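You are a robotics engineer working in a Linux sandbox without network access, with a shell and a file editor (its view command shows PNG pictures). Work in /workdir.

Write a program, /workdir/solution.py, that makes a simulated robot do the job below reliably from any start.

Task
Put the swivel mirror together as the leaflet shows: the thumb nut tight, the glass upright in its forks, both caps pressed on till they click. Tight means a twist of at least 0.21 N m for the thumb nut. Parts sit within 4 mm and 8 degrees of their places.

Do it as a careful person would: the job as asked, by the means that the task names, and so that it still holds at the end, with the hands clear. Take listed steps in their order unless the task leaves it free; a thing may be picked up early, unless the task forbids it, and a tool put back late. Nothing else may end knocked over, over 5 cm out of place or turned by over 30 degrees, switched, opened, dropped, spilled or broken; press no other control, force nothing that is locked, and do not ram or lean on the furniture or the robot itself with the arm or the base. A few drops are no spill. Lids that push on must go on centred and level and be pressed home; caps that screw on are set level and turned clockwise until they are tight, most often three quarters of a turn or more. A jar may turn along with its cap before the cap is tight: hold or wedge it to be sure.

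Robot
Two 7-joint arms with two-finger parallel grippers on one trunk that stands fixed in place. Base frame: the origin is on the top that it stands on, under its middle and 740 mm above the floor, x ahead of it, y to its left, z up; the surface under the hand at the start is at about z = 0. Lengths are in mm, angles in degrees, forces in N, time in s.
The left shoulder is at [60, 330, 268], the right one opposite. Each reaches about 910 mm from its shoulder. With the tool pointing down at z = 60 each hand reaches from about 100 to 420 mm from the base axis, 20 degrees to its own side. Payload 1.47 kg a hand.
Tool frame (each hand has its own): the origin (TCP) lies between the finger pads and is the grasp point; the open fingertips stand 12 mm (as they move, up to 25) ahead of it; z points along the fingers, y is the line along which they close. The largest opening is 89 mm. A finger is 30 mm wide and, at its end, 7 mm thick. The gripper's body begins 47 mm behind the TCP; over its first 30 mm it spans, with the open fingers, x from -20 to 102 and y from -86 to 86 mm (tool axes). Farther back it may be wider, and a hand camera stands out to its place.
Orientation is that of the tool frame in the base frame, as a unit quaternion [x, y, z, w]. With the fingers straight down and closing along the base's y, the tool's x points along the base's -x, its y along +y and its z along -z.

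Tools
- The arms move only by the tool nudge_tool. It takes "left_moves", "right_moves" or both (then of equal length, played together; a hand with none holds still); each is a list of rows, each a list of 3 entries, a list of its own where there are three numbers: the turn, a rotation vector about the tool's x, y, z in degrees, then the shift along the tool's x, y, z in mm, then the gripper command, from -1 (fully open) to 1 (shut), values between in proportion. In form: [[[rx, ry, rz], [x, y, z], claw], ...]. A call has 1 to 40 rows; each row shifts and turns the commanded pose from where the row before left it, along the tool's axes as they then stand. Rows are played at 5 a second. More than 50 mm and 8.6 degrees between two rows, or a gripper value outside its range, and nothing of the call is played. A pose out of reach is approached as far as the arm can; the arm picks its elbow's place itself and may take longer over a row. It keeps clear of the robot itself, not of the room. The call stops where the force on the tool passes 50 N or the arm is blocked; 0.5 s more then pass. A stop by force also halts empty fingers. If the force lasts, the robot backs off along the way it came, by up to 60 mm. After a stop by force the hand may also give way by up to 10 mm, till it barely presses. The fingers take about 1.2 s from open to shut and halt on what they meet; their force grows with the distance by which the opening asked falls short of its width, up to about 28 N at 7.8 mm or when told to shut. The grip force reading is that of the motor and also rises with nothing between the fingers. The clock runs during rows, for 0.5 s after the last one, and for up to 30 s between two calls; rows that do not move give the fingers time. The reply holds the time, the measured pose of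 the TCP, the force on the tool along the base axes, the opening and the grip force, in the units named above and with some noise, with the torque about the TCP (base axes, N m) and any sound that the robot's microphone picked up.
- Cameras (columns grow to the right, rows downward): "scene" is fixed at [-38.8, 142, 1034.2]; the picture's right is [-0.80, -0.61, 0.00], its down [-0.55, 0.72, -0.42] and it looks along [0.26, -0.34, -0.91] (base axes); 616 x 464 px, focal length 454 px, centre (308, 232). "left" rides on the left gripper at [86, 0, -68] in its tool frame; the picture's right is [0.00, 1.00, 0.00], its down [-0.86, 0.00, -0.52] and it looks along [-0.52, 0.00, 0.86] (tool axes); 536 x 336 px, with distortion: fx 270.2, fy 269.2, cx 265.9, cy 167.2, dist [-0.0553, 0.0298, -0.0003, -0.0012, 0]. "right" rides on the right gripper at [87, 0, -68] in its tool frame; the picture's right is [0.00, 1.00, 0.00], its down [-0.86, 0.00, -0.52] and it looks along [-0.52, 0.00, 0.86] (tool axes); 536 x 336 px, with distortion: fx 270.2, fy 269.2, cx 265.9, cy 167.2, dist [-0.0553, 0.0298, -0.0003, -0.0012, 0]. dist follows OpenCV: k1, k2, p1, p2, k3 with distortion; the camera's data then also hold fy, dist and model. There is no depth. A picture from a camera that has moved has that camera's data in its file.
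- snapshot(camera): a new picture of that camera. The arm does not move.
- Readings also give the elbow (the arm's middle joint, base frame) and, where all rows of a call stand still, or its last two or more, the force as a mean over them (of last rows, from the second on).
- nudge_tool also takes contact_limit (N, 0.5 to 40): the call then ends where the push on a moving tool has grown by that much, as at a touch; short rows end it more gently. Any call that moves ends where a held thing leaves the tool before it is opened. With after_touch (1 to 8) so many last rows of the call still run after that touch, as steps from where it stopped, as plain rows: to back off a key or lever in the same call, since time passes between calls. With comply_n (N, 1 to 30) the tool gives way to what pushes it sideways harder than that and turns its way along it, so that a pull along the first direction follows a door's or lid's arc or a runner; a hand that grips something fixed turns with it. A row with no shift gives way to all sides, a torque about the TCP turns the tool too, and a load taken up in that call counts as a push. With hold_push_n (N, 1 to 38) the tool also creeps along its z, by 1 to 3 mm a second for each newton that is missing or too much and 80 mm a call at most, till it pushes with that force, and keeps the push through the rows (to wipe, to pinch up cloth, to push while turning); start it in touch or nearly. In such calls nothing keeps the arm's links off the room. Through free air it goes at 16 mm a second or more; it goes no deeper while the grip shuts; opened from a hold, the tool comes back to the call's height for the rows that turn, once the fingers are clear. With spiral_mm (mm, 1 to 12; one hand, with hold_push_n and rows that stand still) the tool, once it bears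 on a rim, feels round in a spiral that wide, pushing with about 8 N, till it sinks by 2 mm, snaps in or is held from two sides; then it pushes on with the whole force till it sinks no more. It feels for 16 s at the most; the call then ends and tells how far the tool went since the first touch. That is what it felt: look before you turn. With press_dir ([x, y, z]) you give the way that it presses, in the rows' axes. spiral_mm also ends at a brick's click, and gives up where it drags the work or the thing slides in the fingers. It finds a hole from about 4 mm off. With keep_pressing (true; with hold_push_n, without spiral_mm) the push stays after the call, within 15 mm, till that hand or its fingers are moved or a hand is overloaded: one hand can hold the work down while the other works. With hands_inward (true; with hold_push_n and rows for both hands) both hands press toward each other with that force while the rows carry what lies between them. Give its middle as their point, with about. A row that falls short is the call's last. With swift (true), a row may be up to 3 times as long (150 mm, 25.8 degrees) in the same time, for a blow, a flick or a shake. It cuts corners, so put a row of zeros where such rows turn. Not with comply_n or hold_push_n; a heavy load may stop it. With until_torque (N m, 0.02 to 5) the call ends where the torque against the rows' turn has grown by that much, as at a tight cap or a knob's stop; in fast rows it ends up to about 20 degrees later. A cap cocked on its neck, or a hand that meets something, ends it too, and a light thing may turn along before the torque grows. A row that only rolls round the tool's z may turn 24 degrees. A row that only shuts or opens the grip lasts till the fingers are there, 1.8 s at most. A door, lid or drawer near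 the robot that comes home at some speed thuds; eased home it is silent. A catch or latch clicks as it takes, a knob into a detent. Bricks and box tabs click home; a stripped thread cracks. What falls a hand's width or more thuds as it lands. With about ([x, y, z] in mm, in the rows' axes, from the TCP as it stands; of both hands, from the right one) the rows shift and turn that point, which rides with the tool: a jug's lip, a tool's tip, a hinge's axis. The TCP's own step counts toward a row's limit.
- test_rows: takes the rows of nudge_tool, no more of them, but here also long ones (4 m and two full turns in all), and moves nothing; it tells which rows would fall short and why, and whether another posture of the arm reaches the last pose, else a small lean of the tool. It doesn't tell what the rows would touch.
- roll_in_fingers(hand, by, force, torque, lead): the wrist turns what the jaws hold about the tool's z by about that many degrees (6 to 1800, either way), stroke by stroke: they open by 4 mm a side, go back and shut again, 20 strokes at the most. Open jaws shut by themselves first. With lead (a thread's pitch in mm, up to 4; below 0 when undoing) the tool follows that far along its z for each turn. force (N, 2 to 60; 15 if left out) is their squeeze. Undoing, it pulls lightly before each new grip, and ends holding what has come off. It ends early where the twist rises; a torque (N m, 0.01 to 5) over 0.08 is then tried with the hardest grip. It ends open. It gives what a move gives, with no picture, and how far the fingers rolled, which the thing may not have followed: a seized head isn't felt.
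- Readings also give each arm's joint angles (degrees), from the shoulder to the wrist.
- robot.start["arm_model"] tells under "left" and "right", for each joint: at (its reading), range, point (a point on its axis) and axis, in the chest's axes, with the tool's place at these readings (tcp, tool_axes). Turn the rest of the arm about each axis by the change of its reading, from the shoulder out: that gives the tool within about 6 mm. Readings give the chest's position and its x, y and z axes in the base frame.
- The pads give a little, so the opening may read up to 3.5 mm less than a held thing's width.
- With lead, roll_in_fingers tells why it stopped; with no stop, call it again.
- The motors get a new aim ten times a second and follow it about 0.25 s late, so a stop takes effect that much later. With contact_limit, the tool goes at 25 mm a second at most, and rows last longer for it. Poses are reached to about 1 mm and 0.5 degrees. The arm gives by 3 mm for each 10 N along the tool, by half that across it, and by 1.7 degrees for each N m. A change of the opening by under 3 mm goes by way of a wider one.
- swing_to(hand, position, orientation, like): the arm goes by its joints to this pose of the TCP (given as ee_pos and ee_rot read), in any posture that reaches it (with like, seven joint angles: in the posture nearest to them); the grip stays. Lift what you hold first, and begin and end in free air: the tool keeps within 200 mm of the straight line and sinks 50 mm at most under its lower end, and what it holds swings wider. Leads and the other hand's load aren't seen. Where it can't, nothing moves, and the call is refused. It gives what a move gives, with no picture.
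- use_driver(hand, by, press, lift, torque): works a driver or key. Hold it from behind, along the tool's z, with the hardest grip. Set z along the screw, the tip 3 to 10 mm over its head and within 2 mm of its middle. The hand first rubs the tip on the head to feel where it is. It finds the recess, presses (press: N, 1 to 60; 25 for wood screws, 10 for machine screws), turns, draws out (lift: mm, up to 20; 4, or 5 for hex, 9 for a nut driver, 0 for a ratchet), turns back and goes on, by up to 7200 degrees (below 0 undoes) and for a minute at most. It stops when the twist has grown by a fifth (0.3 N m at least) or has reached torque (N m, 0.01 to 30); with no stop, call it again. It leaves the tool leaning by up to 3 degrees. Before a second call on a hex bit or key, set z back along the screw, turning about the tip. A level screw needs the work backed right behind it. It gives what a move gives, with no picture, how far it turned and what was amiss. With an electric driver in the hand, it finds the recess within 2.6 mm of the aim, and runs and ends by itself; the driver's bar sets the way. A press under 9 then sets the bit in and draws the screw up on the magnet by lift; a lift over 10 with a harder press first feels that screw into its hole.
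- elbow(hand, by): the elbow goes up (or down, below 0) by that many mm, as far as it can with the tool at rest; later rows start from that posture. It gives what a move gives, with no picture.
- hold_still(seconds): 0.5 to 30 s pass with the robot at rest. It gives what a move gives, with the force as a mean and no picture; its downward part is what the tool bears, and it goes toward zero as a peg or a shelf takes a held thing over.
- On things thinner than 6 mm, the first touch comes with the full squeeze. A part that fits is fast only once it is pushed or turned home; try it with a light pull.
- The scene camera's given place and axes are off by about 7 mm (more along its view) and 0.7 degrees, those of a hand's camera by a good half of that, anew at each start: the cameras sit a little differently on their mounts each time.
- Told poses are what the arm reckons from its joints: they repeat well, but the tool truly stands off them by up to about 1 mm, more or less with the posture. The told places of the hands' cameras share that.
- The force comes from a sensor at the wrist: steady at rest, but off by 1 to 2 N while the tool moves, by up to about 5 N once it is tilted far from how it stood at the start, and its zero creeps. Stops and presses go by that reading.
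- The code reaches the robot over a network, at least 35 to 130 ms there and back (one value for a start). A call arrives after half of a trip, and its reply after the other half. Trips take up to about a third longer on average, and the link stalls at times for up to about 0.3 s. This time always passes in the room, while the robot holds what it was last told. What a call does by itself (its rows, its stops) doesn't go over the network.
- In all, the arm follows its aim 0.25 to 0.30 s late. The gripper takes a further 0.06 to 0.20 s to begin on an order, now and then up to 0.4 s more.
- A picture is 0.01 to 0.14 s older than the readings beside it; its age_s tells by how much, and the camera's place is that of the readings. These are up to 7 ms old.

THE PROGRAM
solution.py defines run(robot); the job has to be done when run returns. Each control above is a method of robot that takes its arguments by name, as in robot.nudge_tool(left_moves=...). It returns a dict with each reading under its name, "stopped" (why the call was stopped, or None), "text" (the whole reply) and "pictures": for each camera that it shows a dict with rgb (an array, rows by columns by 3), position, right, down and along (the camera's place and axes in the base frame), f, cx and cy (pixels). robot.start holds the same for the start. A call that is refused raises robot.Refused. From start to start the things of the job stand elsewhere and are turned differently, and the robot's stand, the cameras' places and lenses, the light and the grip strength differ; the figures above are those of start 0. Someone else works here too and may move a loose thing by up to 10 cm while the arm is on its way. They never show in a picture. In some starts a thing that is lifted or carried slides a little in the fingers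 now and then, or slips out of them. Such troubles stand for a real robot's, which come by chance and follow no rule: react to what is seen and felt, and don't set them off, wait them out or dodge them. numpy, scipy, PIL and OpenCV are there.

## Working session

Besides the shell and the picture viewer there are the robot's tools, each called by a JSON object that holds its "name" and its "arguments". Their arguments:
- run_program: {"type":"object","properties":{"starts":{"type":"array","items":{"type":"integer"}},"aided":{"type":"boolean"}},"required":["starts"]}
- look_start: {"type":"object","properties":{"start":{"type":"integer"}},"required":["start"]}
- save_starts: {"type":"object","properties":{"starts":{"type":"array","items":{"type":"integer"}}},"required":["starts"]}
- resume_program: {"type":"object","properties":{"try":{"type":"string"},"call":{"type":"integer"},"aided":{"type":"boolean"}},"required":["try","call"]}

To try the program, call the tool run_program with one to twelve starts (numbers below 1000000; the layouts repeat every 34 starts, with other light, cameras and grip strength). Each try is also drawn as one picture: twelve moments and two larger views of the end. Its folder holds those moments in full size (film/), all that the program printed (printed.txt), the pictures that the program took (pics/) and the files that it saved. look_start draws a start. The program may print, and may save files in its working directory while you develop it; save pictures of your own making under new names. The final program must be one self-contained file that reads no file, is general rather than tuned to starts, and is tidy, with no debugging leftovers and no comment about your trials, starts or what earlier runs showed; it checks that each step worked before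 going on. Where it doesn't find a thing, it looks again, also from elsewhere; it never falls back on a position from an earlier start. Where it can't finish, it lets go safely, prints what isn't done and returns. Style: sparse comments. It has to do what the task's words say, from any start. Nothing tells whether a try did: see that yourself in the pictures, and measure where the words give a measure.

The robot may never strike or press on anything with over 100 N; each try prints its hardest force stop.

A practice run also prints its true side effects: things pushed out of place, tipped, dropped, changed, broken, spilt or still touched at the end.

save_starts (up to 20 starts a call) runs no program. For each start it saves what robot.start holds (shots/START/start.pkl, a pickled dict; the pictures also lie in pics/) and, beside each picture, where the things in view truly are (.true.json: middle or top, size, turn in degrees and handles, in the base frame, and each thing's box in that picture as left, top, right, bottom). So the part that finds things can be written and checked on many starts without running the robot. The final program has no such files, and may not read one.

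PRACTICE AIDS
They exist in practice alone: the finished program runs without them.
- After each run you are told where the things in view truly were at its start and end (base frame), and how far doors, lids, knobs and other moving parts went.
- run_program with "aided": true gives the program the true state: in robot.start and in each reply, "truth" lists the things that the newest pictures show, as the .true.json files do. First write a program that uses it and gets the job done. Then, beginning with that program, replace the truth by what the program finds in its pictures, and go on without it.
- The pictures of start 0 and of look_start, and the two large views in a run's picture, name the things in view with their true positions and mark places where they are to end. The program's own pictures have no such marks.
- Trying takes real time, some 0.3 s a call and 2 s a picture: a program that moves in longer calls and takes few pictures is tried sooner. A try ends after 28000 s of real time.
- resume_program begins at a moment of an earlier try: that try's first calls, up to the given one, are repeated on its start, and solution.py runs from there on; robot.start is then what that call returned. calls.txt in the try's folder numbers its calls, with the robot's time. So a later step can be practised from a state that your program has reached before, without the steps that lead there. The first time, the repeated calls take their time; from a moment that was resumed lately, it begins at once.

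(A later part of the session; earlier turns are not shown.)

```bash
cd /workdir && cat src/e_view.py src/f_table.py
```

```text
# ---------------------------------------------------------------- pictures

def log_colour(rgb):
    red, green, blue = np.log(cv2.GaussianBlur(rgb.astype(np.float32), (0, 0), 0.6) + 12).transpose(2, 0, 1)
    return np.dstack([red - green, blue - green, green])


def told_pose(picture):
    axes = np.array([picture[key] for key in ("right", "down", "along")], float).T
    return frame(picture["position"], Rotation.from_matrix(axes).as_matrix())


def finger_solids(opening):
    tip, pad = tip_reach(opening), opening / 2
    return [solid for side in (-1, 1) for solid in (box(33, 12, tip - 40, tip + 2, y=side * (pad + 4.3)),
                                                    box(33, 20, tip - 60, tip - 20, y=side * (pad + 9)),
                                                    box(33, 50, -90, tip - 42, y=side * (pad + 24)))]


class Camera:
    def __init__(self, picture, tool):
        self.focal = np.array([picture["f"], picture.get("fy", picture["f"])], float)
        self.centre = np.array([picture["cx"], picture["cy"]], float)
        self.dist = np.array(picture.get("dist", np.zeros(5)), float)
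        self.size = np.array(picture["rgb"].shape[1::-1])
        self.told = self.mount = inv(tool) @ told_pose(picture)
        self.table = None

    def learn_table(self, pictures):
        """The table top is the bluest large surface; colours are judged against it."""
        colours = np.vstack([log_colour(rgb)[::4, ::4].reshape(-1, 3) for rgb in pictures])
        colours = colours[colours[:, 2] > np.median(colours[:, 2]) - 0.35]
        blueness = colours[:, 1] - colours[:, 0]
        self.table = np.median(colours[blueness > np.percentile(blueness, 60)], 0)


class View:
    """What a hand's camera shows, or would show, from one pose of the tool."""

    def __init__(self, camera, tool, opening, rgb=None, load=()):
        self.camera, self.tool, self.opening, self.rgb = camera, tool, opening, rgb
        self.in_hand = [solid.at(tool) for solid in (*finger_solids(opening), *load)]

    @property
    def pose(self):
        return self.tool @ self.camera.mount

    @cached_property
    def classes(self):
        red, blue, light = (log_colour(self.rgb) - self.camera.table).transpose(2, 0, 1)
        depth, hue = np.hypot(red, blue), np.degrees(np.arctan2(-blue, red))
        return np.select([(depth > 0.22) & (np.abs(hue) < 28), (depth > 0.27) & (hue > 57) & (hue < 100),
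                          (depth > 0.3) & (hue > 28) & (hue < 100), (light < -0.6) & (depth > 0.06), depth < 0.085],
                         [PINK, GOLD, WOOD, DARK, TABLE], PALE).astype(np.uint8)

    @cached_property
    def tones(self):
        mix = np.array([[0.2, 0.3, 0.1], [1, -1, 0], [0, -1, 1]], np.float32)
        return cv2.GaussianBlur(self.rgb.astype(np.float32), (0, 0), 0.6) @ mix.T

    def local(self, points):
        pose = self.pose
        return (points - pose[:3, 3]) @ pose[:3, :3]

    def project(self, points):
        local = self.local(points)
        x, y = np.moveaxis(local[..., :2] / np.maximum(local[..., 2:], 5), -1, 0)
        k1, k2, p1, p2, k3 = self.camera.dist
        r = np.minimum(x * x + y * y, 2.0)
        scale = 1 + r * (k1 + r * (k2 + r * k3)) + 2 * (p1 * y + p2 * x)
        return np.stack([x * scale + p2 * r, y * scale + p1 * r], -1) * self.camera.focal + self.camera.centre

    def at_height(self, pixels, height):
        flat = (np.array(pixels, float).reshape(-1, 1, 2) - self.camera.centre) / self.camera.focal
        flat = cv2.undistortPoints(flat, np.eye(3), self.camera.dist)[:, 0]
        rays, eye = np.c_[flat, np.ones(len(flat))] @ self.pose[:3, :3].T, self.pose[:3, 3]
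        return eye + rays * ((height - eye[2]) / np.minimum(rays[:, 2:], -0.05))

    def sees(self, points, solids=()):
        """Which points are in the picture and not behind the fingers or the solids."""
        pixels = self.project(points)
        seen = (pixels > 3).all(1) & (pixels < self.camera.size - 4).all(1) & (self.local(points)[:, 2] > 20)
        for solid in (*self.in_hand, *solids):
            if seen.any():
                seen[seen] = ~solid.hides(points[seen], self.pose[:3, 3])
        return seen

    def classes_at(self, points):
        seen, found = self.sees(points), np.full(len(points), -1)
        columns, rows = np.rint(self.project(points[seen])).astype(int).T
        found[seen] = self.classes[rows, columns]
        return found

    def without(self, colour, solids):
        """A copy for finding that colour, blind to it on the solids and with the pink parts as background."""
        view, pixels = copy(self), np.argwhere(self.classes == colour)
        view.classes = np.where((self.classes == PINK) & (colour != PINK), TABLE, self.classes)
        if len(pixels):
            rows, columns = pixels[~self.sees(self.at_height(pixels[:, ::-1], 0), solids)].T
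            view.classes[rows, columns] = DARK
        return view

    def blobs(self, colour):
        mask = cv2.morphologyEx((self.classes == colour).astype(np.uint8), cv2.MORPH_OPEN, np.ones((3, 3)))
        count, labels, stats, _ = cv2.connectedComponentsWithStats(mask)
        for label, (left, top, width, height, _) in enumerate(stats[1:], 1):
            yield np.argwhere(labels[top:top + height, left:left + width] == label)[:, ::-1] + (left, top)

    def overlap(self, solid, colour):
        """How well the colour fills the solid's outline, how much table is round it, and the weight of this."""
        hull = cv2.convexHull(self.project(solid.corners).astype(np.float32))[:, 0]
        area = cv2.contourArea(hull)
        rim = int(np.clip(math.sqrt(area) * 0.35, 4, 25))
        bounds = np.clip([hull.min(0) - rim, hull.max(0) + rim + 2], 0, self.camera.size)
        (left, top), (right, bottom) = bounds.astype(int)
        if area < 4 or right <= left or bottom <= top:
            return 0.0, 0.0, 0.0
        classes = self.classes[top:bottom, left:right]
        fine = np.zeros((3 * (bottom - top), 3 * (right - left)), np.uint8)
        cv2.fillConvexPoly(fine, np.rint((hull - (left, top)) * 3 + 1).astype(np.int32), 1)
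        inside = np.ascontiguousarray(fine[1::3, 1::3])
        within = np.bincount(classes[inside > 0], minlength=6)
        around = np.bincount(classes[cv2.dilate(inside, np.ones((2 * rim + 1,) * 2, np.uint8)) > inside], minlength=6)
        known = 0.7 * (within[colour] + within[TABLE]) + 0.3 * (within.sum() - within[DARK])
        return (within[colour] / max(known + around[colour], 1), around[TABLE] / max(around.sum() - around[DARK], 1),
                known / math.sqrt(area))

    def outline(self, shape, solids):
        """Visible points on the shape's outline, with their outward directions in the picture."""
        local = self.local(shape.corners)
        if local[:, 2].min() < 5:
            return np.zeros((0, 3)), np.zeros((0, 2))
        flat = local[:, :2] / local[:, 2:] * self.camera.focal
        order = cv2.convexHull(flat.astype(np.float32), returnPoints=False)[:, 0]
        order = np.r_[order, order[0]]
        run = np.r_[0, np.cumsum(norm(np.diff(flat[order], axis=0)))]
        stops = np.arange(1, run[-1] - 0.1, 3.0)
        points, nexts = (np.stack([np.interp(at, run, axis) for axis in shape.corners[order].T], 1)
                         for at in (stops, stops + 0.1))
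        seen = self.sees(points, [solid for solid in solids if not np.allclose(solid.pose, shape.pose)])
        along = unit(self.project(nexts[seen]) - self.project(points[seen]))
        return points[seen], along[:, ::-1] * (1, -1)

    def finger_outline(self):
        """The same for the wide open fingers."""
        tip, pad = 10.8, 44.45
        lines = [((15, pad + 2.5, tip), (15, pad + 5.5, tip), Z),
                 ((10, pad - 0.55, tip - 1), (-10, pad - 0.55, tip - 1), -Y),
                 ((-15, pad + 0.2, tip - 6), (-15, pad + 0.2, tip - 30), -Y),
                 ((15, pad + 7.6, tip - 2), (15, pad + 7.6, tip - 14), Y)]
        points, normals = [], []
        for (first, last, out), side in product(lines, ((1, 1, 1), (1, -1, 1))):
            line = np.linspace(first, last, 8)
            pixels, beside = (self.project(carry(self.tool, p * side)) for p in (line, line + out))
            normal = unit(pixels[-1] - pixels[0])[::-1] * (1, -1)
            points.append(carry(self.tool, line * side))
            normals += [normal * np.sign(normal @ (beside[0] - pixels[0]))] * 8
        return np.vstack(points), np.array(normals)

    def finger_shift(self, brightest):
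        """Roughly how far the camera sits from where it is thought to, going by the dark fingers."""
        points, normals = self.finger_outline()
        across = np.arange(-13, 13.1, 0.65)
        shifts = np.array(list(product(across, across, np.arange(-21, 21.1, 1.5))))
        pixels = self.project(points - (shifts @ self.pose[:3, :3].T)[:, None])
        outside, inside = (np.clip(np.rint(pixels + normals * by), 0, self.camera.size - 1).astype(int).T
                           for by in (2, -2))
        light = np.log(brightest.max(2) + 12.0)
        contrast = np.clip(light[outside[1], outside[0]] - light[inside[1], inside[0]], 0, 0.7)
        return shifts[contrast.sum(0).argmax()]

    def edges(self, points, normals, reach):
        """How far along its normal the best edge near each point lies, and whether there is one."""
        steps = np.arange(-reach - 1, reach + 1.01, 0.5)
        samples = (self.project(points)[:, None] + steps[:, None] * normals[:, None]).astype(np.float32)
        profile = cv2.remap(self.tones, samples[..., 0], samples[..., 1], cv2.INTER_CUBIC,
                            borderMode=cv2.BORDER_REPLICATE)
        slope = norm(profile[:, 2:] - profile[:, :-2])
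        before, here, after = slope[:, :-2], slope[:, 1:-1], slope[:, 2:]
        merit = np.where((here >= before) & (here > after), here / (1 + (steps[2:-2] / reach) ** 2), 0)
        best = np.arange(len(points)), merit.argmax(1)
        between = (after[best] - before[best]) / np.maximum(2 * here[best] - before[best] - after[best], 1e-6) / 4
        return steps[2:-2][best[1]] + np.clip(between, -0.25, 0.25), merit[best] > 2.5

    def leverage(self, points, normals, pivot):
        """Pixels that the points move along their normals for each mm and degree about the pivot."""
        pixels = self.project(points)
        shifts = np.stack([((self.project(points + 0.1 * axis) - pixels) * normals).sum(1) * 10
                           for axis in pivot[:3, :3].T], 1)
        return np.hstack([shifts, np.radians(np.cross(carry(inv(pivot), points), shifts))])


def twist(values):
    return frame(values[:3], turn(values[3:]))


def robust_step(rows, offsets, weights, values, spreads, scale):
    """Least squares step that discounts outliers and keeps the values within about their spreads."""
    step = np.zeros(len(values))
    for _ in range(6):
        weighted = rows.T * weights / (1 + ((offsets - rows @ step) / scale) ** 2)
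        step = np.linalg.solve(weighted @ rows + np.diag(spreads ** -2), weighted @ offsets - values / spreads ** 2)
    return step


# ---------------------------------------------------------------- finding and measuring

def best_of(pairs):
    return max(pairs, key=lambda pair: pair[0])[1]


def score(kind, pose, views):
    """How well the pictures agree that such a thing stands there on the bare table, 0 to 1."""
    body = kind.solids[0].at(pose)
    fill, bare, weight = np.array([view.overlap(body, kind.colour) for view in views]).T
    total = weight.sum() + 2
    return fill @ weight / total * min(1.0, bare @ weight / total / 0.35)


def rim_share(pose, views):
    """How much of the upper rim of a glass at that pose looks pink."""
    rim = carry(pose, [(x, 0, 60 + z) for x, z in hoop(58, 48) if z > 0])
    classes = np.concatenate([view.classes_at(rim) for view in views])
    return (classes == PINK).sum() / ((classes >= 0).sum() + 1)


def climb(kind, pose, views):
    """The best scoring pose nearby."""
    best, size = score(kind, pose, views), max(kind.solids[0].half)
    moves = [(X, 0), (-X, 0), (Y, 0), (-Y, 0)]
    if not kind.is_round or lean(pose[:3, 2]) > 45:
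        moves += [(0 * X, 80 / size), (0 * X, -80 / size)]
    step = size / 4
    while step > 0.6 + size / 120:
        middle = frame(kind.solids[0].at(pose).pose[:3, 3])
        trials = [middle @ frame(way * step, turn(Z * yaw * step)) @ inv(middle) @ pose for way, yaw in moves]
        scores = [score(kind, trial, views) for trial in trials]
        if max(scores) > best:
            best, pose = max(scores), trials[np.argmax(scores)]
        else:
            step /= 2
    return best, pose


def guesses(kind, rest, views):
    """Poses that would explain patches of the kind's colour."""
    body = kind.solids[0].at(rest)
    for view in views:
        for blob in view.blobs(kind.colour):
            spots = view.at_height(blob[::len(blob) // 300 + 1], body.pose[2, 3])
            along = np.linalg.eigh(np.cov(spots[:, :2].T))[1][:, 1]
            pose = frame(spots.mean(0), turn(Z * heading(along))) @ frame(-body.pose[:3, 3]) @ rest
            pixels = view.project(kind.solids[0].at(pose).corners).astype(np.float32)
            if 0.2 * len(blob) < cv2.contourArea(cv2.convexHull(pixels)) * 0.4 < 1.8 * len(blob):
                yield pose


def foot_guesses(views):
    """The foot mirrors whatever is round it, so it is found by its rim: each edge votes for a middle."""
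    (radius, _, height), borders = FOOT.corners[0], np.arange(-1100, 1101, 4.0)
    votes = 0
    for view in views:
        grey = cv2.GaussianBlur(view.rgb[..., 1], (0, 0), 1)
        edges = cv2.Canny(grey, 12, 24) > 0
        if edges.any():
            pixels = np.argwhere(edges)[:, ::-1]
            slopes = np.stack([cv2.Sobel(grey, cv2.CV_32F, *order, ksize=7)[edges] for order in ((0, 1), (1, 0))], 1)
            points, nexts = (view.at_height(at, height) for at in (pixels, pixels + unit(slopes) * (1, -1)))
            across = np.cross(unit(nexts - points), Z) * radius
            votes += np.histogram2d(*np.vstack([points + across, points - across]).T[:2], borders)[0]
    votes = cv2.GaussianBlur(votes, (0, 0), 1) - cv2.GaussianBlur(votes, (0, 0), 3)
    for _ in range(7):
        column, row = cv2.minMaxLoc(votes)[3]
        cv2.circle(votes, (column, row), 8, 0, -1)
        yield frame((borders[row] + 2, borders[column] + 2, 0))


def leaflet_guesses(views):
    """The leaflet is where there are small pink patches on paper."""
    spots = []
    for view in views:
        paper = cv2.blur((view.classes == PALE).astype(np.float32), (41, 41))
        middles = [blob.mean(0).astype(int) for blob in view.blobs(PINK)]
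        spots += [view.at_height(at, 130)[0] for at in middles if paper[at[1], at[0]] > 0.7]
    for (x, y), yaw in product([(0, 0), *hoop(70, 4)] if spots else [], range(0, 360, 30)):
        yield frame(np.median(spots, 0) + (x, y, -130), turn(Z * yaw))


def matches(kind, poses, views, count):
    """The best few distinct places among the guessed poses, as (score, pose)."""
    chosen = []
    for first, pose in sorted(((score(kind, pose, views), pose) for pose in poses), key=lambda m: -m[0]):
        if first > 0.2 and len(chosen) < count and all(norm(pose[:3, 3] - p[:3, 3]) > 20 for _, p in chosen):
            chosen.append(climb(kind, pose, views))
    return chosen


FLAT = (5, 5, 0.7, 0, 0, 5)


def align(groups, views, solids, spread=FLAT, pivot=None, reach=6.0, calibrate=False):
    """Moves the first thing of each group till the group's outlines lie on the pictures' edges.

    The spread tells how far it may be off, in mm and degrees about the pivot.
    Returns the share of the outlines that then has an edge.
    """
    cameras = list(dict.fromkeys(view.camera for view in views)) if calibrate else []
    poses, mounts = [group[0].pose for group in groups], [camera.mount for camera in cameras]
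    pivots = [frame(pose[:3, 3]) if pivot is None else pivot for pose in poses]
    spreads = np.r_[[*spread] * len(groups) + [4, 4, 4, 0.6, 0.6, 0.6] * len(cameras), 0.3] + 1e-4
    for index, (group, pose) in enumerate(zip(groups, poses)):
        if all(thing.kind.is_round for thing in group) and lean(pose[:3, 2]) < 45:
            spreads[6 * index + 5] = 1e-4
    values = np.zeros(len(spreads))
    for span in (reach, reach * 0.7, max(reach * 0.4, 2), 1.5, 1.5):
        rows, offsets, weights = [], [], []
        for view in views:
            outlines = [(index, view.outline(shape, solids + [s for thing in group for s in thing.solids]))
                        for index, group in enumerate(groups) for member in group for shape in member.shapes]
            for index, (points, normals) in outlines + [(None, view.finger_outline()) for _ in cameras[:1]]:
                if not len(points):
                    continue
                block = np.zeros((len(points), len(groups) + len(cameras), 6))
                if index is not None:
                    block[:, index] = view.leverage(points, normals, pivots[index] @ frame(values[6 * index:][:3]))
                if calibrate:
                    block[:, len(groups) + cameras.index(view.camera)] = -view.leverage(points, normals, view.pose)
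                # The last unknown is by how much blur makes outlines look wider.
                rows.append(np.c_[block.reshape(len(points), -1), np.full(len(points), index is not None)])
                offset, found = view.edges(points, normals, span)
                offsets.append(offset)
                weights.append(found)
        if sum(map(len, rows)) < 12:
            return 0.0
        rows, offsets, weights = np.vstack(rows), np.concatenate(offsets), np.concatenate(weights)
        step = robust_step(rows, offsets, weights, values, spreads, span / 3)
        values += step
        changes = [twist(v) for v in values[:-1].reshape(-1, 6)]
        for group, pose, about, change in zip(groups, poses, pivots, changes):
            group[0].pose = about @ change @ inv(about) @ pose
        for camera, mount, change in zip(cameras, mounts, changes[len(groups):]):
            camera.mount = mount @ change
    return float(np.mean(weights & (np.abs(offsets - rows @ step) < 1)))


def sightings(kind, height, views, solids):
    """Where such a thing seems to stand upright at that height, as (certainty, pose)."""
    def edge_share(pose):
        return align([[Thing(kind, local=pose)]], views, solids, reach=4)

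    def workable(poses):
        return [p for p in poses if norm(p[:3, 3]) < 1100 and clearance(p[None, :3, 3] + Z * 5, 0, solids) > 0]

    if kind is FOOT:
        return [(edge_share(pose) - 0.15, pose) for pose in workable(foot_guesses(views))]
    if kind is LEAFLET:
        return matches(kind, workable(leaflet_guesses(views)), views, 3)
    found = matches(kind, workable(guesses(kind, frame(Z * height), views)), views, 4 if kind is CAP else 3)
    return [(0.6 * value + 0.4 * edge_share(pose), pose) for value, pose in found]


def floor_under(point, solids):
    """Height of what lies below the point."""
    line = np.linspace(point * (1, 1, 0), point, 200)
    return line[clearance(line[:, None], 0, solids) < 0, 2].max(initial=0)


def fallen_sightings(kind, views, solids):
    """The same for a part that may lie any way up, and lean or lie on other things."""
    def middle_of(pose):
        return kind.solids[0].at(pose).pose[:3, 3]

    def judge(start, spread):
        part = Thing(kind, local=climb(kind, start, views)[1])
        for reach in (10, 4) if kind.colour == PINK else (3, 3):
            share = align([[part]], views, solids, spread, frame(middle_of(part.pose)), reach)
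        corners = carry(part.pose, kind.corners)
        leans = norm(part.pose[2, :3] - start[2, :3]) > 0.09
        gap = corners[:, 2].min()
        if leans:
            gap = min(gap, max(clearance(np.vstack(np.linspace(corners, corners.mean(0), 12)), 3, solids), 0))
        else:
            gap -= floor_under(middle_of(part.pose), solids)
        doubt = 0.04 * (spread is not FLAT) + 0.05 * leans + max(abs(gap) - 1.5, 0) / 15
        return 0.3 * score(kind, part.pose, views) + 0.7 * share - doubt, part.pose

    rests = [kind.grounded(spin(X * angle)) for angle in (0, *kind.falls)]
    poses = [pose for rest in rests for height in range(0, 210, 11)
             for pose in guesses(kind, raised(spin(Z * 90 * kind.is_round) @ rest, height), views)]
    for (_, guess), rest in product(matches(kind, poses, views, 2), rests):
        middle = middle_of(guess)
        for yaw in range(0, 360, 60 if kind.colour == GOLD and abs(rest[2, 2]) < 0.9 else 360):
            pose = frame(middle, turn(Z * (heading(guess[:3, 0]) + yaw))) @ frame(-middle_of(rest)) @ rest
            yield judge(raised(kind.grounded(pose), floor_under(middle, solids)), FLAT)
            yield judge(pose, (5, 5, 5, 7, 7, 7))


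class Table:
    """What stands where."""

    def __init__(self, robot_body):
        self.robot_body = robot_body
        self.foot, self.dish, self.sleeve, self.bar, self.nut, self.leaflet = map(
            Thing, (FOOT, DISH, SLEEVE, BAR, NUT, LEAFLET))
        self.holders = [Thing(POST_HOLDER), Thing(GLASS_HOLDER)]
        self.posts = [Thing(POST, self.holders[0], frame((x, 0, 3))) for x in (-32, 32)]
        self.glass = Thing(GLASS, self.holders[1], frame(Z * 4))
        self.caps = [Thing(CAP), Thing(CAP)]
        self.parts = [self.dish, self.sleeve, self.bar, self.nut, *self.posts, self.glass, *self.caps]
        self.things = [self.foot, *self.holders, self.leaflet, *self.parts]
        self.wall = []
        self.spots = np.zeros((0, 3))

    def solids(self, *skipped):
        return self.wall + [solid for thing in self.things if thing not in skipped for solid in thing.solids]

    def pile(self, base):
        return [base] + [thing for thing in self.things if thing.rests_on(base)]

    def find(self, things, views):
        """Gives those of the things a new pose that the pictures show; the others are lost."""
        def showing(thing):
            covered = thing is self.foot and self.dish.on is thing
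            return (DISH, self.dish.local[2, 3]) if covered else (thing.kind, 0)

        found = []
        for kind, height in dict.fromkeys(map(showing, things)):
            for value, pose in sightings(kind, height, views, self.robot_body):
                if value > 0.45:
                    bonus = rim_share(raised(pose, 4), views) if kind is GLASS_HOLDER else 0.05 * (kind is NUT)
                    found.append((value + bonus, pose, kind, height))
        for thing in things:
            thing.lost = True
        for value, pose, kind, height in sorted(found, key=lambda match: -match[0]):
            thing = next((t for t in things if t.lost and showing(t) == (kind, height)), None)
            others = self.solids(*(t for t in self.things if t.root.lost))
            if thing and clearance(kind.solids[0].at(pose).pose[None, :3, 3], 0, others) > 3:
                if thing is self.foot and thing.pose is not None:
                    pose = frame(pose[:3, 3], thing.pose[:3, :3])
                thing.pose, thing.lost = raised(pose, -height), False
                note('found', thing.name, value, 'next', max([v for v, p, k, _ in found if (k is kind) != (norm((p - pose)[:3, 3]) < 20)] or [0]), pose[:3, 3], heading(pose[:3, 0]))  #D

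    def find_again(self, thing, views):
        if thing not in self.parts:
            self.find([thing], views)
            return
        thing.lost = True
        known = [other for other in self.things if not other.root.lost]
        alike = [solid for other in known if other.kind.colour == thing.kind.colour or other is self.leaflet
                 for solid in other.solids]
        views = [view.without(thing.kind.colour, alike + self.wall + self.robot_body) for view in views]
        solids = [solid for other in known for solid in other.solids] + self.robot_body
        found = [match for match in fallen_sightings(thing.kind, views, solids) if match[0] > 0.58]
        if found:
            thing.pose = best_of(found)
            thing.level, thing.lost = thing.pose[2, 3], False
            note('found again', thing.name, thing.solids[0].pose[:3, 3], *[f'{v:.2f}/{lean(p[:3, 2]):.0f}' for v, p in sorted(found, key=lambda m: -m[0])[:6]])  #D

    @staticmethod
    def best_turn(thing, pivot, axis, points, views):
        """The pose, turned about the pivot's axis, in which the most of a pink thing's points look pink."""
        poses = [pivot @ spin(axis * angle) @ inv(pivot) @ thing.pose for angle in range(-90, 90)]
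        classes = np.hstack([view.classes_at(np.vstack([carry(pose, points) for pose in poses])).reshape(180, -1)
                             for view in views])
        votes = 2 * (classes == PINK).sum(1) - (classes >= 0).sum(1)
        return poses[np.argmax(sum(np.roll(votes, by) for by in range(-3, 4)))]

    def find_top(self, views, shoulders):
        """Notes where the table top is bare, and the wall along its edge behind the leaflet."""
        grid = np.stack(np.meshgrid(np.arange(-300, 1000, 10.0), np.arange(-1000, 1000, 10.0), [0.0]), -1)[:, :, 0]
        classes = np.array([view.classes_at(grid.reshape(-1, 3)) for view in views])
        votes, voters = (m.sum(0).reshape(grid.shape[:2]) for m in (classes == TABLE, classes >= 0))
        self.spots = grid[cv2.erode(np.uint8(votes * 2 > voters), np.ones((15, 15)), borderValue=0) > 0]
        top = grid[cv2.morphologyEx(np.uint8(votes > 0), cv2.MORPH_OPEN, np.ones((9, 9))) > 0]
        if self.leaflet.pose is not None and len(top):
            yaw = heading(self.leaflet.pose[:3, 1])
            yaw += wrap(cv2.minAreaRect(top[:, :2].astype(np.float32))[2] - yaw, 90)
            way = turn(Z * yaw) @ X
            back = (carry(self.leaflet.pose, LEAFLET.corners) @ way).max()
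            self.wall = [wall(yaw, max(back + 10, (shoulders @ way).max() + ELBOW_ROOM))]
```

```bash
cd /workdir && cat src/g_plan.py src/h_eyes.py
```

```text
# ---------------------------------------------------------------- planning

PICK_LIFT, HOVER = 60.0, 30.0
PICK_SPARE, PLACE_SPARE = 20.0, 12.0
TUMBLES = ((55, -33), (-33, 55), (42, -33), (-18, 55), (28, -33), (0, 55), (30, 30), (0, 0))    # the hand's tilts
RIGHTED, HALF_WAY, ONLY_MOVED = 0.0, 10.0, 25.0     # costs of what a tumble achieves


@dataclass(eq=False)
class Seat:
    """Where a part belongs on its base (None: on the table), and how far it slides in to get there."""
    base: Thing
    local: np.ndarray
    depth: float
    loose: bool = False     # the part may topple there

    @property
    def pose(self):
        if self.base is None:
            return self.local
        pose = self.base.pose @ self.local
        return frame(pose[:3, 3], turn(Z * heading(pose[:3, 0])))

    def lift(self, kind):
        return max(self.depth + HOVER, kind.height - kind.low + 20)


@dataclass(eq=False)
class Reach:
    """One way for an arm to hold a part: the tool in the part's frame, and the posture above it."""
    arm: Arm
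    cost: float
    grip: np.ndarray
    posture: np.ndarray
    opening: float


@dataclass(eq=False)
class Plan:
    cost: float = np.inf
    pick: Reach = None
    seat: Seat = None


def cheapest(options):
    return min(options, key=lambda option: option.cost, default=None)


@contextmanager
def supposing(parts):
    """Lets the parts be put elsewhere in thought."""
    before = [(part, part.on, part.local) for part in parts]
    try:
        yield
    finally:
        for part, on, local in before:
            part.on, part.local = on, local


def grip_pose(kind, yaw, tilt):
    axes, slant = aim(yaw, tilt), math.radians(abs(tilt))
    aside = 0 if kind is GLASS else -9 * np.clip(tilt / 30, -1, 1)
    point = Z * (kind.low + 6 * math.cos(slant) + (15 - abs(aside)) * math.sin(slant))
    if kind is GLASS:
        point = Z * 60 - axes[:, 2] * (kind.low - 54)
    return frame(point - axes @ (aside, 0, tip_reach(kind.width) - 6), axes)


def grip_width(kind, grip):
    return kind.height if abs(grip[2, 1]) > 0.7 else kind.width


def corner_grip(kind, pose, yaw, tilt):
    """A shallow grip on a fallen part, which leaves room to set it down turned."""
    axes, slant = aim(yaw, tilt), math.radians(abs(tilt))
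    middle = kind.solids[0].at(pose).pose[:3, 3]
    floor = middle[2] if kind is BAR else carry(pose, kind.corners)[:, 2].min()
    height = max(middle[2] - floor, 8)
    aside = -np.sign(tilt) * max(15 - (height - 2.5 - 4 * math.cos(slant)) / max(math.sin(slant), 0.01), 0)
    grip = inv(pose) @ frame((*middle[:2], floor + height), axes)
    return grip @ frame((-aside, 0, 4 - tip_reach(grip_width(kind, grip))))


def tumbles(kind, pose):
    """Ways to tip a fallen part toward upright, as (cost, grip, its pose when let go over the origin)."""
    flipped = lean(pose[:3, 2]) > 150
    if kind is BAR:
        grips = [corner_grip(kind, pose, heading(pose[:3, 0]) + yaw, tilt) for yaw in (0, 180) for tilt in TILTS]
        ways = [(grip, X * roll) for grip in grips for roll in (-54, 0, 54)]
    else:
        yaws = heading(pose[:3, 2]) + np.arange(0, 360, 30 if flipped else 90)
        grips = [(corner_grip(kind, pose, yaw, first), last - first) for yaw in yaws for first, last in TUMBLES]
        ways = [(grip, grip[:3, 1] * by) for grip, by in grips]
    for grip, turned in ways:
        lie = frame(axes=pose[:3, :3] @ turn(turned)) @ inv(kind.solids[0].pose)
        askew = lean(lie[:3, 2] if 180 in kind.falls else np.abs(lie[:3, 2]))
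        width = grip_width(kind, grip)
        tips = box(30, width + PLACE_SPARE + 14, 0, tip_reach(width)).at(lie @ grip).corners
        lie = raised(lie, -min(carry(lie, kind.corners)[:, 2].min(), tips[:, 2].min() - 1))
        if askew < 0.8 * heading((kind.height, kind.width)):
            yield RIGHTED + askew / 6, grip, lie
        elif flipped and askew < 110:
            yield HALF_WAY + abs(askew - 90) / 3, grip, lie
        elif not turned.any():
            yield ONLY_MOVED, grip, lie


def reaches(arm, pose, grips, lift, opening, solids):
    costs, postures = arm.rate(pose @ np.array(grips), lift, hand_balls(opening), solids)
    return [Reach(arm, *option, opening) for option in zip(costs, grips, postures)]


class Planner:
    def __init__(self, rig, table):
        self.rig, self.table = rig, table
        self.bar_yaw = 0.0

    def seats(self, part):
        table = self.table
        if part.kind is POST:
            seats = [Seat(table.bar, frame((x, 0, 1)), 15) for x in (-POST_SPAN, POST_SPAN)]
        elif part.kind is CAP:
            seats = [Seat(post, frame(Z * (POST_LENGTH - 9)), 9) for post in table.posts]
        elif part.kind is GLASS:
            seats = [Seat(table.bar, frame(Z * 38), 21)]
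        else:
            height = {DISH: 18, SLEEVE: 36, BAR: 96, NUT: 120}[part.kind]
            yaw = self.bar_yaw - heading(table.foot.pose[:3, 0])
            seats = [Seat(table.foot, frame(Z * height, turn(Z * yaw)), ROD_TOP - height)]
        return [seat for seat in seats if not any(
            other.kind is part.kind and other.on is seat.base and norm((other.local - seat.local)[:3, 3]) < 20
            for other in table.parts if other is not part)]

    def spots(self, part, near):
        """Bare places on the table for a part that stands by itself, the nearest first."""
        if part.kind in (POST, GLASS):
            return []
        spots, chosen = self.table.spots, []
        gaps = clearance(spots[:, None] + np.outer((0, 100), Z), 0, self.table.solids(part) + self.rig.body)
        gaps -= max(part.kind.solids[0].half[:2])
        for index in np.argsort(norm(spots - near) - 4 * np.minimum(gaps, 100)):
            if len(chosen) < 12 and gaps[index] > 35 and all(norm(spots[index] - spot) > 90 for spot in chosen):
                chosen.append(spots[index])
        return [Seat(None, frame(spot), 0) for spot in chosen]

    def picks(self, arm, part, grips):
        for spare in (PICK_SPARE, PICK_SPARE / 2):
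            opening = grip_width(part.kind, grips[0]) + spare
            options = reaches(arm, part.pose, grips, PICK_LIFT, opening, self.table.solids(part))
            if np.isfinite(cheapest(options).cost):
                break
        return options

    def places(self, arm, part, seat, grips):
        solids = self.table.solids(part, *([seat.base] if part.kind is CAP else []))
        opening = grip_width(part.kind, grips[0]) + PLACE_SPARE
        return reaches(arm, seat.pose, grips, seat.lift(part.kind), opening, solids)

    def delivery(self, arm, seat):
        """The best reach to the seat with the part as it now sits in the hand."""
        yaws = (0, -10, 10) if seat.loose else range(0, 360, 15 if arm.load.kind.is_round else 180)
        options = self.places(arm, arm.load, seat, [spin(seat.pose[2, :3] * yaw) @ inv(arm.load_pose) for yaw in yaws])
        for reach in options if seat.base else ():
            if arm.load.kind is NUT and lean(-arm.load_pose[:3, 2]) > 4:
                reach.cost = np.inf
            if arm.load.kind is CAP:
                # The camera sees the post better from outside than over the glass.
                reach.cost -= (seat.pose @ reach.grip)[:2, 0] @ unit((seat.pose - self.table.foot.pose)[:2, 3])
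        return cheapest(options)

    def direct(self, part, seats):
        """The best way to one of the seats with a single grip."""
        kind, best = part.kind, Plan()
        keys = np.array(kind.yaws) % 180 * (not kind.is_round)
        tilts = kind.tilts if seats[0].base else TILTS
        for tilt, arm in product(tilts, self.rig.arms):
            extra = (abs(tilt) - tilts[0]) / (12 if tilt > 0 else 7)
            if best.cost < extra + 2.5:
                continue
            grips = [grip_pose(kind, yaw, tilt) for yaw in kind.yaws]
            picks = self.picks(arm, part, grips)
            for seat in seats if cheapest(picks).cost + extra + 1 < best.cost else ():
                costs = np.array([place.cost for place in self.places(arm, part, seat, grips)])
                best = cheapest([best] + [Plan(pick.cost + costs[keys == key].min() + extra, pick, seat)
                                          for pick, key in zip(picks, keys)])
        return best

    def tumble(self, part):
        """A move that tips a fallen part toward upright, or at least lays it where that can be done."""
        kind, arms, best = part.kind, self.rig.arms, Plan()
        spots, yaws = self.spots(part, part.pose[:3, 3]), np.array([spin(Z * yaw) for yaw in range(0, 360, 20)])

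        def by_yaw(arm, spot, lie, grip):
            opening = grip_width(kind, grip) + PLACE_SPARE
            return arm.rate(spot.local @ yaws @ lie @ grip, PICK_LIFT, hand_balls(opening), self.table.solids(part))[0]

        options = [(self.picks(arm, part, [grip])[0], extra, lie)
                   for extra, grip, lie in tumbles(kind, part.pose) for arm in arms]
        for pick, extra, lie in sorted(options, key=lambda option: option[0].cost + option[1])[:5]:
            rest = kind.grounded(lie)
            nexts = [way for way in tumbles(kind, rest) if way[0] < extra >= HALF_WAY]
            nexts = sorted(nexts, key=lambda way: way[0])[:2]
            for rank, spot in enumerate(spots):
                costs = pick.cost + extra + rank / 2
                if costs + 2 + len(nexts) < best.cost:
                    costs += by_yaw(pick.arm, spot, lie, pick.grip)
                    costs += np.min([by_yaw(arm, spot, rest, grip) for _, grip, _ in nexts for arm in arms] or [0], 0)
                    seat = Seat(None, spot.local @ yaws[costs.argmin()] @ lie, 0, True)
                    best = cheapest([best, Plan(costs.min(), pick, seat)])
        return best

    def plan(self, part):
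        """The next move of the part: to its seat, or to a spot from where a better grip gets it there."""
        if lean(part.pose[:3, 2]) > 45:
            return self.tumble(part)
        seats = self.seats(part)
        best = self.direct(part, seats)
        for spot in self.spots(part, (part.pose + seats[0].pose)[:3, 3] / 2) if best.cost > 16 else ():
            first = self.direct(part, [spot])
            if first.cost + 8 < best.cost:
                with supposing([part]):
                    part.on, part.local = None, spot.local
                    first.cost += self.direct(part, seats).cost + 6
                best = cheapest([best, first])
            if best.cost < 16:
                break
        return best

    def can_shift(self, part):
        grips = [grip_pose(part.kind, yaw, tilt) for yaw in part.kind.yaws for tilt in TILTS]
        return part.on is None and part.pose is not None and any(
            cheapest(self.picks(arm, part, grips)).cost < 15 for arm in self.rig.arms)

    def choose_bar_yaw(self):
        """Turns the bar the way that leaves the most room for the parts that follow it."""
        parts = self.table.parts[2:]
        yaws, totals = range(0, 180, 20), []
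        for self.bar_yaw in yaws:
            totals.append(0.0)
            with supposing(parts):
                for part in parts:
                    seats = self.seats(part)
                    plan = Plan() if part.pose is None else self.direct(part, seats)
                    totals[-1] += min(plan.cost, 25 if plan.cost > 25 and self.can_shift(part) else 80)
                    seat = plan.seat or seats[0]
                    part.on, part.local = seat.base, seat.local
        note('bar yaws', np.array(totals))  #D
        # Tightening the nut may take the bar along a little.
        self.bar_yaw = yaws[np.argmin(totals + 0.5 * np.roll(totals, 1))]


# ---------------------------------------------------------------- looking

SLIDE = (1.5, 0, 4, 0, 1.5, 0)      # how a part may slide between the pads
SIDEWAYS = (1, 0, 0, 0, 0, 0)
ROLL = (0.5, 0.5, 0.5, 0, 0, 4)


class Eyes:
    """Keeps track of the things with the hands' cameras."""

    def __init__(self, rig, table):
        self.rig, self.table = rig, table
        self.cameras = {arm: Camera(rig.robot.start["pictures"][arm.name], arm.pose) for arm in rig.arms}

    def view(self, arm, tool, rgb=None):
        load = [solid.at(arm.load_pose) for solid in arm.load.kind.solids] if arm.load else ()
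        return View(self.cameras[arm], tool, arm.opening, rgb, load)

    def look(self, arm):
        self.rig.settle()
        picture = self.rig.robot.snapshot(camera=arm.name)["pictures"][arm.name]
        # The camera's axes are told more finely than the tool's.
        axes = (told_pose(picture) @ inv(self.cameras[arm].told))[:3, :3]
        keep(self, arm, axes)  #D
        return self.view(arm, frame(arm.pose[:3, 3], axes), picture["rgb"])

    def survey(self):
        """Looks all round with both hands, finds the things and learns how the cameras sit."""
        table, views = self.table, []
        unknown = [box(3000, 3000, 0, 275), wall(0, 690)]
        for arm in self.rig.arms:
            arm.rise(max(345 - arm.pose[2, 3], 1), 40)
            # There may be a wall on any side where the arm isn't out already.
            walls = [wall(arm.side * 90, abs(arm.chain.shoulder[1]) + ELBOW_ROOM), wall(arm.side * 45, 600)]
            if clearance(*arm.balls(arm.posture, arm.tool_balls()), walls) > -25:
                unknown += walls
        for yaw in (-155, -65, 25, 115):
            for arm in sorted(self.rig.arms, key=lambda a: a.side * a.pose[1, 3]):
                goal = frame((400, arm.side * 245, 370), aim(arm.side * yaw))[None]
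                with suppress(NoWay):
                    arm.travel(arm.chain.solve(goal, arm.chain.elbow_up(goal))[0][0], unknown)
                views.append(self.look(arm))
        self.calibrate(views)
        table.find_top(views, np.array([arm.chain.shoulder for arm in self.rig.arms]))
        note("wall", *[(round(heading(w.pose[:3, 0])), round(w.pose[:3, 3] @ w.pose[:3, 0] - 300)) for w in table.wall], len(table.spots))  #D

    def calibrate(self, views):
        table = self.table
        for camera in self.cameras.values():
            own = [view for view in views if view.camera is camera]
            camera.learn_table([view.rgb for view in own])
            camera.mount = camera.mount @ frame(own[0].finger_shift(np.max([view.rgb for view in own], 0)))
        large = [table.dish, table.bar, *table.holders]
        for things, reach in (large, 10), ([t for t in table.things if t.on is None], 4):
            table.find(things, views)
            marks = [thing for thing in things if not thing.lost and thing.kind is not LEAFLET]
            quality = align([[thing] for thing in marks], views, table.solids(*marks) + self.rig.body,
                            (10, 10, 0, 0, 0, 5), reach=reach, calibrate=True)
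            note('calibrated', quality, *[np.r_[d[:3, 3], turn_of(d[:3, :3])] for d in (inv(c.told) @ c.mount for c in self.cameras.values())])  #D

    def peer(self, arms, goals, points, weights, earlier=()):
        """Takes a picture from that one of the tool poses which shows the most of the points."""
        solids, options = self.table.solids(), []
        for arm in arms:
            for goal, cost, posture in zip(goals, *arm.rate(goals, 0, arm.tool_balls(), solids)):
                if np.isfinite(cost):
                    view = self.view(arm, goal)
                    cost -= 15 * view.sees(points, solids + self.rig.body) @ weights / weights.sum()
                    cost += sum(max(0, 5 - norm((view.pose - old.pose)[:3, 3]) / 40) for old in earlier)
                    cost += np.abs(posture - arm.posture).max() / 80 + 8 * bool(arm.load)
                    options.append((cost, arm, posture))
        for _, arm, posture in sorted(options, key=lambda option: option[0])[:5]:
            with suppress(NoWay):
                arm.travel(posture, solids)
                return [self.look(arm)]
        return []

    def viewpoints(self, target, tilts, distances):
        eye = self.cameras[self.rig.arms[0]].mount
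        return [frame(target, aim(yaw, tilt)) @ frame(-carry(eye, (0, -0.15 * far, far)))
                for yaw, tilt, far in product(range(0, 360, 30), tilts, distances)]

    def inspect(self, thing, earlier):
        """Takes a close, slanted picture of the thing from a new side."""
        points = carry(thing.pose, thing.kind.corners) + Z
        near = 215 + norm(np.ptp(points, axis=0)) / 2
        goals = self.viewpoints(points.mean(0), (-18, 0, 55), (near, near + 70))
        return self.peer(self.rig.arms, goals, points, np.ones(len(points)), earlier)

    def seek(self, thing):
        """Searches outward from where the thing was, till two close pictures agree on it."""
        table, views, close = self.table, [], []
        points = np.array(list(product(range(-100, 901, 30), range(-810, 811, 30), [20.0])))
        points = points[clearance(points[:, None], 0, table.solids(*table.pile(thing)) + self.rig.body) > 0]
        former = X * 300 if thing.pose is None else thing.pose[:3, 3]
        weights = 1 / (1 + (norm(points - former) / 150) ** 3)
        for _ in range(22):
            new = [] if thing.lost else self.inspect(thing, close)
            close = close[-1:] + new if new else []
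            if not new:
                target = points[weights.argmax()]
                new = self.peer(self.rig.arms, self.viewpoints(target, (0, 25, 50), (320, 430)), points, weights, views)
                weights[norm(points - target) < 120] *= 0.5
            for view in new:
                views.append(view)
                weights[view.classes_at(points) == TABLE] *= 0.15
                table.find_again(thing, views[-3:])
            if not thing.lost and sum(view.sees(thing.pose[None, :3, 3])[0] for view in close) == 2:
                if table.bar.on is thing:
                    self.find_bar(views[-3:])
                thing.leeway += 0.15 * (norm(thing.pose[:3, 3] - former) < 6)
                return
        thing.lost = True

    def fit(self, thing, views, spread=FLAT, **options):
        table = self.table
        pile, glass = table.pile(thing), table.glass
        others = table.solids(*pile) + self.rig.body
        if glass.on is table.bar and thing is not glass:
            # In its forks the glass swivels: it tells little about the rest and may hide more of it.
            pile = [member for member in pile if member is not glass]
            others.append(drum(61, -20, 20).at(glass.solids[0].pose))
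        if thing.on is None:
            thing.pose = raised(thing.pose, thing.level - thing.pose[2, 3])
        before = thing.pose  #D
        quality = align([pile], views, others, spread, **options)
        thing.on and note('  fit', thing.name, 'q', quality, 'at', thing.pose[:3, 3], heading(thing.pose[:3, 0]), 'moved', (thing.pose - before)[:3, 3], turn_of(thing.pose[:3, :3] @ before[:3, :3].T))  #D
        return quality

    def track(self, thing, views):
        """Refits a thing that may have been nudged."""
        before, found = thing.pose, []
        yaws = (-6, 0, 6) if self.table.bar.root is thing or not thing.kind.is_round else (0,)
        nudges = [(0, 0, 0, 3), (0, 0, 0, 10)] + [(x, y, yaw, 6) for x, y in [(0, 0), *hoop(8, 6)] for yaw in yaws]
        for x, y, yaw, reach in nudges:
            if len(found) < 2 or max(quality for quality, _ in found) < 0.75:
                thing.pose = frame(before[:3, 3] + (x, y, 0), turn(Z * yaw) @ before[:3, :3])
                found.append((self.fit(thing, views, reach=reach) - 0.05 * (len(found) > 1), thing.pose))
        thing.pose = best_of(found)
        note('  track', thing.name, *[q for q, _ in found[:2]], max(q for q, _ in found), 'at', thing.pose[:3, 3], heading(thing.pose[:3, 0]), 'moved', (thing.pose - before)[:3, 3], heading((inv(before) @ thing.pose)[:3, 0]), 'bare', self.bare_share(thing, views))  #D
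        return max(quality for quality, _ in found)

    def bare_share(self, thing, views):
        """How much of the thing's place in the pictures shows the table instead."""
        table = self.table
        thing = table.dish if table.dish.on is thing else thing
        body = thing.solids[0]
        middle = body.pose[:3, 3]
        points = np.vstack([middle + (body.corners - middle) * share for share in (0.3, 0.5, 0.7)])
        others = table.solids(thing) + self.rig.body
        classes = np.concatenate([view.classes_at(points[view.sees(points, others)]) for view in views])
        return (classes == TABLE).sum() / max(len(classes), len(points) / 2)

    def measure(self, thing, views):
        """Refines where the thing's pile stands, and notes which things have left their places."""
        root, before = thing.root, thing.root.pose
        for other in self.table.things:
            if other.on is None and other.pose is not None and other.kind is not LEAFLET:
                if norm((other.pose - before)[:3, 3]) < 250 and self.bare_share(other, views) > 0.8 + other.leeway:
                    other.lost = True
        evidence = self.track(root, views) - self.bare_share(root, views) / 2
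        if evidence + root.leeway < (0.75 if root.kind.colour == PINK else 0.45):
            root.pose, root.lost = before, True
        for other in self.table.things:
            if other.lost and other.pose is not None:
                raise Trouble(f"the {other.name} is not where it was")

    def find_bar(self, views):
        """Finds how the bar is turned on the rod, unless it still is as it was."""
        bar, found = self.table.bar, []
        points = [(side * x, y, 16) for side in (-1, 1) for x in range(22, 86, 7) for y in (-8.5, 8.5)]
        coarse = self.table.best_turn(bar, bar.pose, Z, points, views)
        for bar.pose in bar.pose, coarse, coarse @ spin(Z * -8), coarse @ spin(Z * 8):
            found.append((self.fit(bar, views, (0, 0, 0, 0, 0, 5)), bar.pose))
        bar.pose = best_of(found)

    def measure_seat(self, arm, seat):
        """Looks at how the part sits in the hand and at its seat, past the part if need be; gives the seat's pose."""
        views, base = [self.look(arm)], seat.base
        self.follow_slide(arm, views[0])
        if base is None:
            return seat.pose
        points = np.vstack([solid.corners for thing in self.table.pile(base) for solid in thing.solids])
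        note('  seat seen', views[0].sees(points).mean())  #D
        posture, goals = arm.posture, []
        if base.kind is POST:
            axis = frame(seat.pose[:3, 3])
            goals = [raised(axis, 40) @ spin(Z * yaw) @ inv(axis) @ arm.pose for yaw in (-120, -70, 70, 120)]
        elif views[0].sees(points).mean() < 0.15:
            goals = [frame((x, y, z)) @ arm.pose for x, y in hoop(70, 8) + hoop(125, 12) for z in (10, 60)]
        if goals:
            views += self.peer([arm], goals, points + Z, np.ones(len(points)))
        self.measure(base, views)
        if goals:
            arm.travel(posture, self.table.solids(), seat.lift(arm.load.kind))
        with supposing([base]):
            if base.kind is BAR:
                self.fit(base, views, (1, 1, 0, 0, 0, 2), reach=3)
            elif base.kind is POST:
                self.fit(base, views, (2, 2, 0, 1, 1, 2), pivot=raised(base.pose, POST_LENGTH))
                # The camera's errors cancel in the picture that shows both the cap and the post.
                self.fit(base, views[:1], (0.5, 0.5, 0, 0, 0, 0), reach=2)
            return seat.pose

    def gauge(self, arm, view, pose, spread, reach, pivot=None):
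        """How well and where the picture shows the held part, in the tool frame."""
        view = View(view.camera, view.tool, view.opening, view.rgb)
        held = Thing(arm.load.kind, local=view.tool @ pose)
        pivot = pad_pose(view.opening) if pivot is None else pivot
        quality = align([[held]], [view], [], spread, view.tool @ pivot, reach)
        return quality, inv(view.tool) @ held.pose

    def note_grip(self, arm):
        """Measures the gripped part while it still stands, so that its height is known."""
        view = self.look(arm)
        arm.load_pose = self.gauge(arm, view, arm.load_pose, SIDEWAYS, 5)[1]
        arm.first_seen = self.gauge(arm, view, arm.load_pose, SLIDE, 4)[1]
        arm.load_bias = inv(arm.load_pose) @ arm.first_seen

    def follow_slide(self, arm, view):
        """Notes how far the held part has sunk, tipped or rolled between the pads."""
        kind, pads = arm.load.kind, pad_pose(view.opening)
        found = [(self.gauge(arm, view, arm.load_pose @ arm.load_bias, SIDEWAYS, 4)[0] + 0.08, arm.load_pose)]
        for sunk, tipped in product(np.arange(0, max(kind.height - kind.low - 5, 16), 3), (0, -10, 10)):
            guess = frame(-sunk * view.tool[2, :3]) @ pads @ spin(Y * tipped) @ inv(pads) @ arm.first_seen
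            quality, pose = self.gauge(arm, view, guess, SLIDE, 6)
            found.append((quality - sunk / 300 - abs(tipped) / 100, pose @ inv(arm.load_bias)))
        before = arm.load_pose  #D
        arm.load_pose = self.gauge(arm, view, best_of(found), SIDEWAYS, 4)[1]
        if kind is POST:
            quality, pose = self.gauge(arm, view, arm.load_pose, ROLL, 4, arm.load_pose @ frame(Z * 75))
            rolled = heading((inv(arm.load_pose) @ pose)[:3, 0])
            note('  rolled', rolled, quality)  #D
            if quality > 0.7 and abs(rolled) > 2.5:
                arm.load_pose = arm.load_pose @ spin(Z * rolled)
        note('  slide', arm.load.name, 'q', found[0][0], max(q for q, _ in found), (arm.load_pose - before)[:3, 3], turn_of(arm.load_pose[:3, :3] @ before[:3, :3].T)[1])  #D

    def confirm(self, arm, part):
        """Whether the part shows in its place, from here or from elsewhere."""
        views = [self.look(arm)]
        for _ in range(3):
            if self.shows_seated(part, views[-1:]):
                return True
            views += self.inspect(part, views)
        return self.shows_seated(part, views)

    def shows_seated(self, part, views):
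        self.track(part.root, views)
        if part.kind is GLASS:
            return self.fit_glass(views) > 0.5
        with supposing([part]):
            seat = part.pose
            quality = self.fit(part, views, (1, 1, 1, 1, 1, 1), reach=4)
            return quality > 0.5 and norm((part.pose - seat)[:3, 3]) < 4

    def fit_glass(self, views):
        """Follows how the glass has swivelled in its forks."""
        glass = self.table.glass
        pins = glass.pose @ frame(Z * 60)
        glass.pose = self.table.best_turn(glass, pins, X, [(x, y, 60 + z) for x, z in hoop(59, 48) for y in (-4, 4)],
                                          views)
        self.fit(glass, views, (0, 0, 0, 5, 0, 0), pivot=pins)
        return self.fit(glass, views, (0.5, 0.5, 0, 5, 0, 0), pivot=pins)

    def glass_tilt(self, arm):
        """By how many degrees the glass leans, about the bar's length."""
        glass, views = self.table.glass, [self.look(arm)]
        self.measure(glass, views)
        if self.fit_glass(views) < 0.4:
            raise Trouble("the glass doesn't show in its forks")
        return wrap(turn_of(glass.local[:3, :3])[0], 180)
```

```bash
cd /workdir && cat dev/glass.py; cat dev/ed.py; cat dev/build.sh; cat dev/tr.sh; tail -60 runs/022_*/printed.txt
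```

```text
def run(robot):
    j=restore(robot); arm=j.rig.arms[1]; glass=j.table.glass
    upright=j.planner.seats(glass)[0]
    grip=min([grip_pose(GLASS,y,0) for y in (0,180)],key=lambda g:norm(turn_of((inv(arm.pose)@upright.pose@g)[:3,:3])))
    def watch(tag,waits=(0,3,10)):
        o=[]
        for w in waits:
            if w: j.rig.settle(w)
            try: o.append(j.eyes.glass_tilt(arm))
            except Trouble: o.append(99)
        print(tag,np.round(o,1)); return o[-1]
    tilt=watch('start',(0,))
    def pinch():
        arm.way_out=arm.pose[2,3],70
        arm.line(upright.pose@grip,5,contact_limit=4)
        for opening in (46,38,30,22,0): arm.open_to(opening)
    def tip(angles):
        pins,p=raised(upright.pose,60),upright.pose@grip
        for a in angles: arm.line(pins@spin(X*a)@inv(pins)@p)
    def do(mode,angles):
        pinch(); tip(angles)
        if mode=='cage':
            arm.open_to(17.5); j.rig.settle(1.0)
        arm.back_out()
        return j.eyes.glass_tilt(arm)
    rg=np.random.default_rng(1); res={}
    for k in range(32):
        if abs(tilt)<6: tilt=do('direct',np.array([.5,1])*rg.choice([-15,-12,-9,9,12,15]))
        mode,angles=[('cage',[2]),('direct',[2]),('cage',[2,4,2,0]),('cage',[3,6,4,1.5])][k%4]
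        new=do(mode,np.array(angles)*-np.sign(tilt))
        res.setdefault(f'{mode}{angles}',[]).append('%.0f>%.1f'%(tilt,new)); tilt=new
    for k,v in res.items(): print(k,*v)
def sub(path, old, new, count=1):
    import glob; path=glob.glob('/workdir/src/'+path+'_*.py')[0] if len(path)==1 else path
    s=open(path).read(); assert old in s, (path, old); open(path,'w').write(s.replace(old,new,count))
def between(path, a, b, new):
    import glob; path=glob.glob('/workdir/src/'+path+'_*.py')[0] if len(path)==1 else path
    s=open(path).read(); i=s.index(a); k=s.index(b,i) if b else len(s); open(path,'w').write(s[:i]+new+s[k:])
#!/bin/bash
cd /workdir
if [ "$1" = final ]; then cat src/[a-i]_*.py | grep -v '#D$' > solution.py; else cat src/[a-i]_*.py dev/proxy.py > solution.py; fi
python3 -m py_compile solution.py && wc -l solution.py
#!/bin/bash
# usage: tr.sh RUN [width]
grep -v -e "hold_ " runs/$1/trace.txt | sed "s/\.0\([],]\)/\1/g; s/, /,/g; s/'//g; s/contact_limit/cl/; s/ T \[[^]]*,\([^],]*\)\]/ Tz \1/; s/  */ /g; s/nudge //; s/\[ /[/g; s/-0\. /0 /g; s/\. / /g; s/ (\(left\|right\) hand)//; s/\(op [0-9.]*\) [0-9.]*/\1/" | cut -c1-${2:-170}
start [-8.7]
cage[2] -9>9.4 9>-2.2 9>-2.0 12>-2.2 -9>9.5 -9>2.6 -8>2.0 -6>0.8
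direct[2] 9>-3.6 14>-1.8 11>-2.3 -9>9.2 10>-2.7 -9>2.0 -9>3.1 10>-7.9
cage[2, 4, 2, 0] -9>-0.1 -9>0.5 14>-0.3 9>0.5 -12>-0.5 9>0.9 -9>0.5 -8>-0.2
cage[3, 6, 4, 1.5] 9>-2.1 -9>9.2 -8>11.5 14>-2.5 9>-4.8 9>-8.2 12>-6.3 10>-2.1
```

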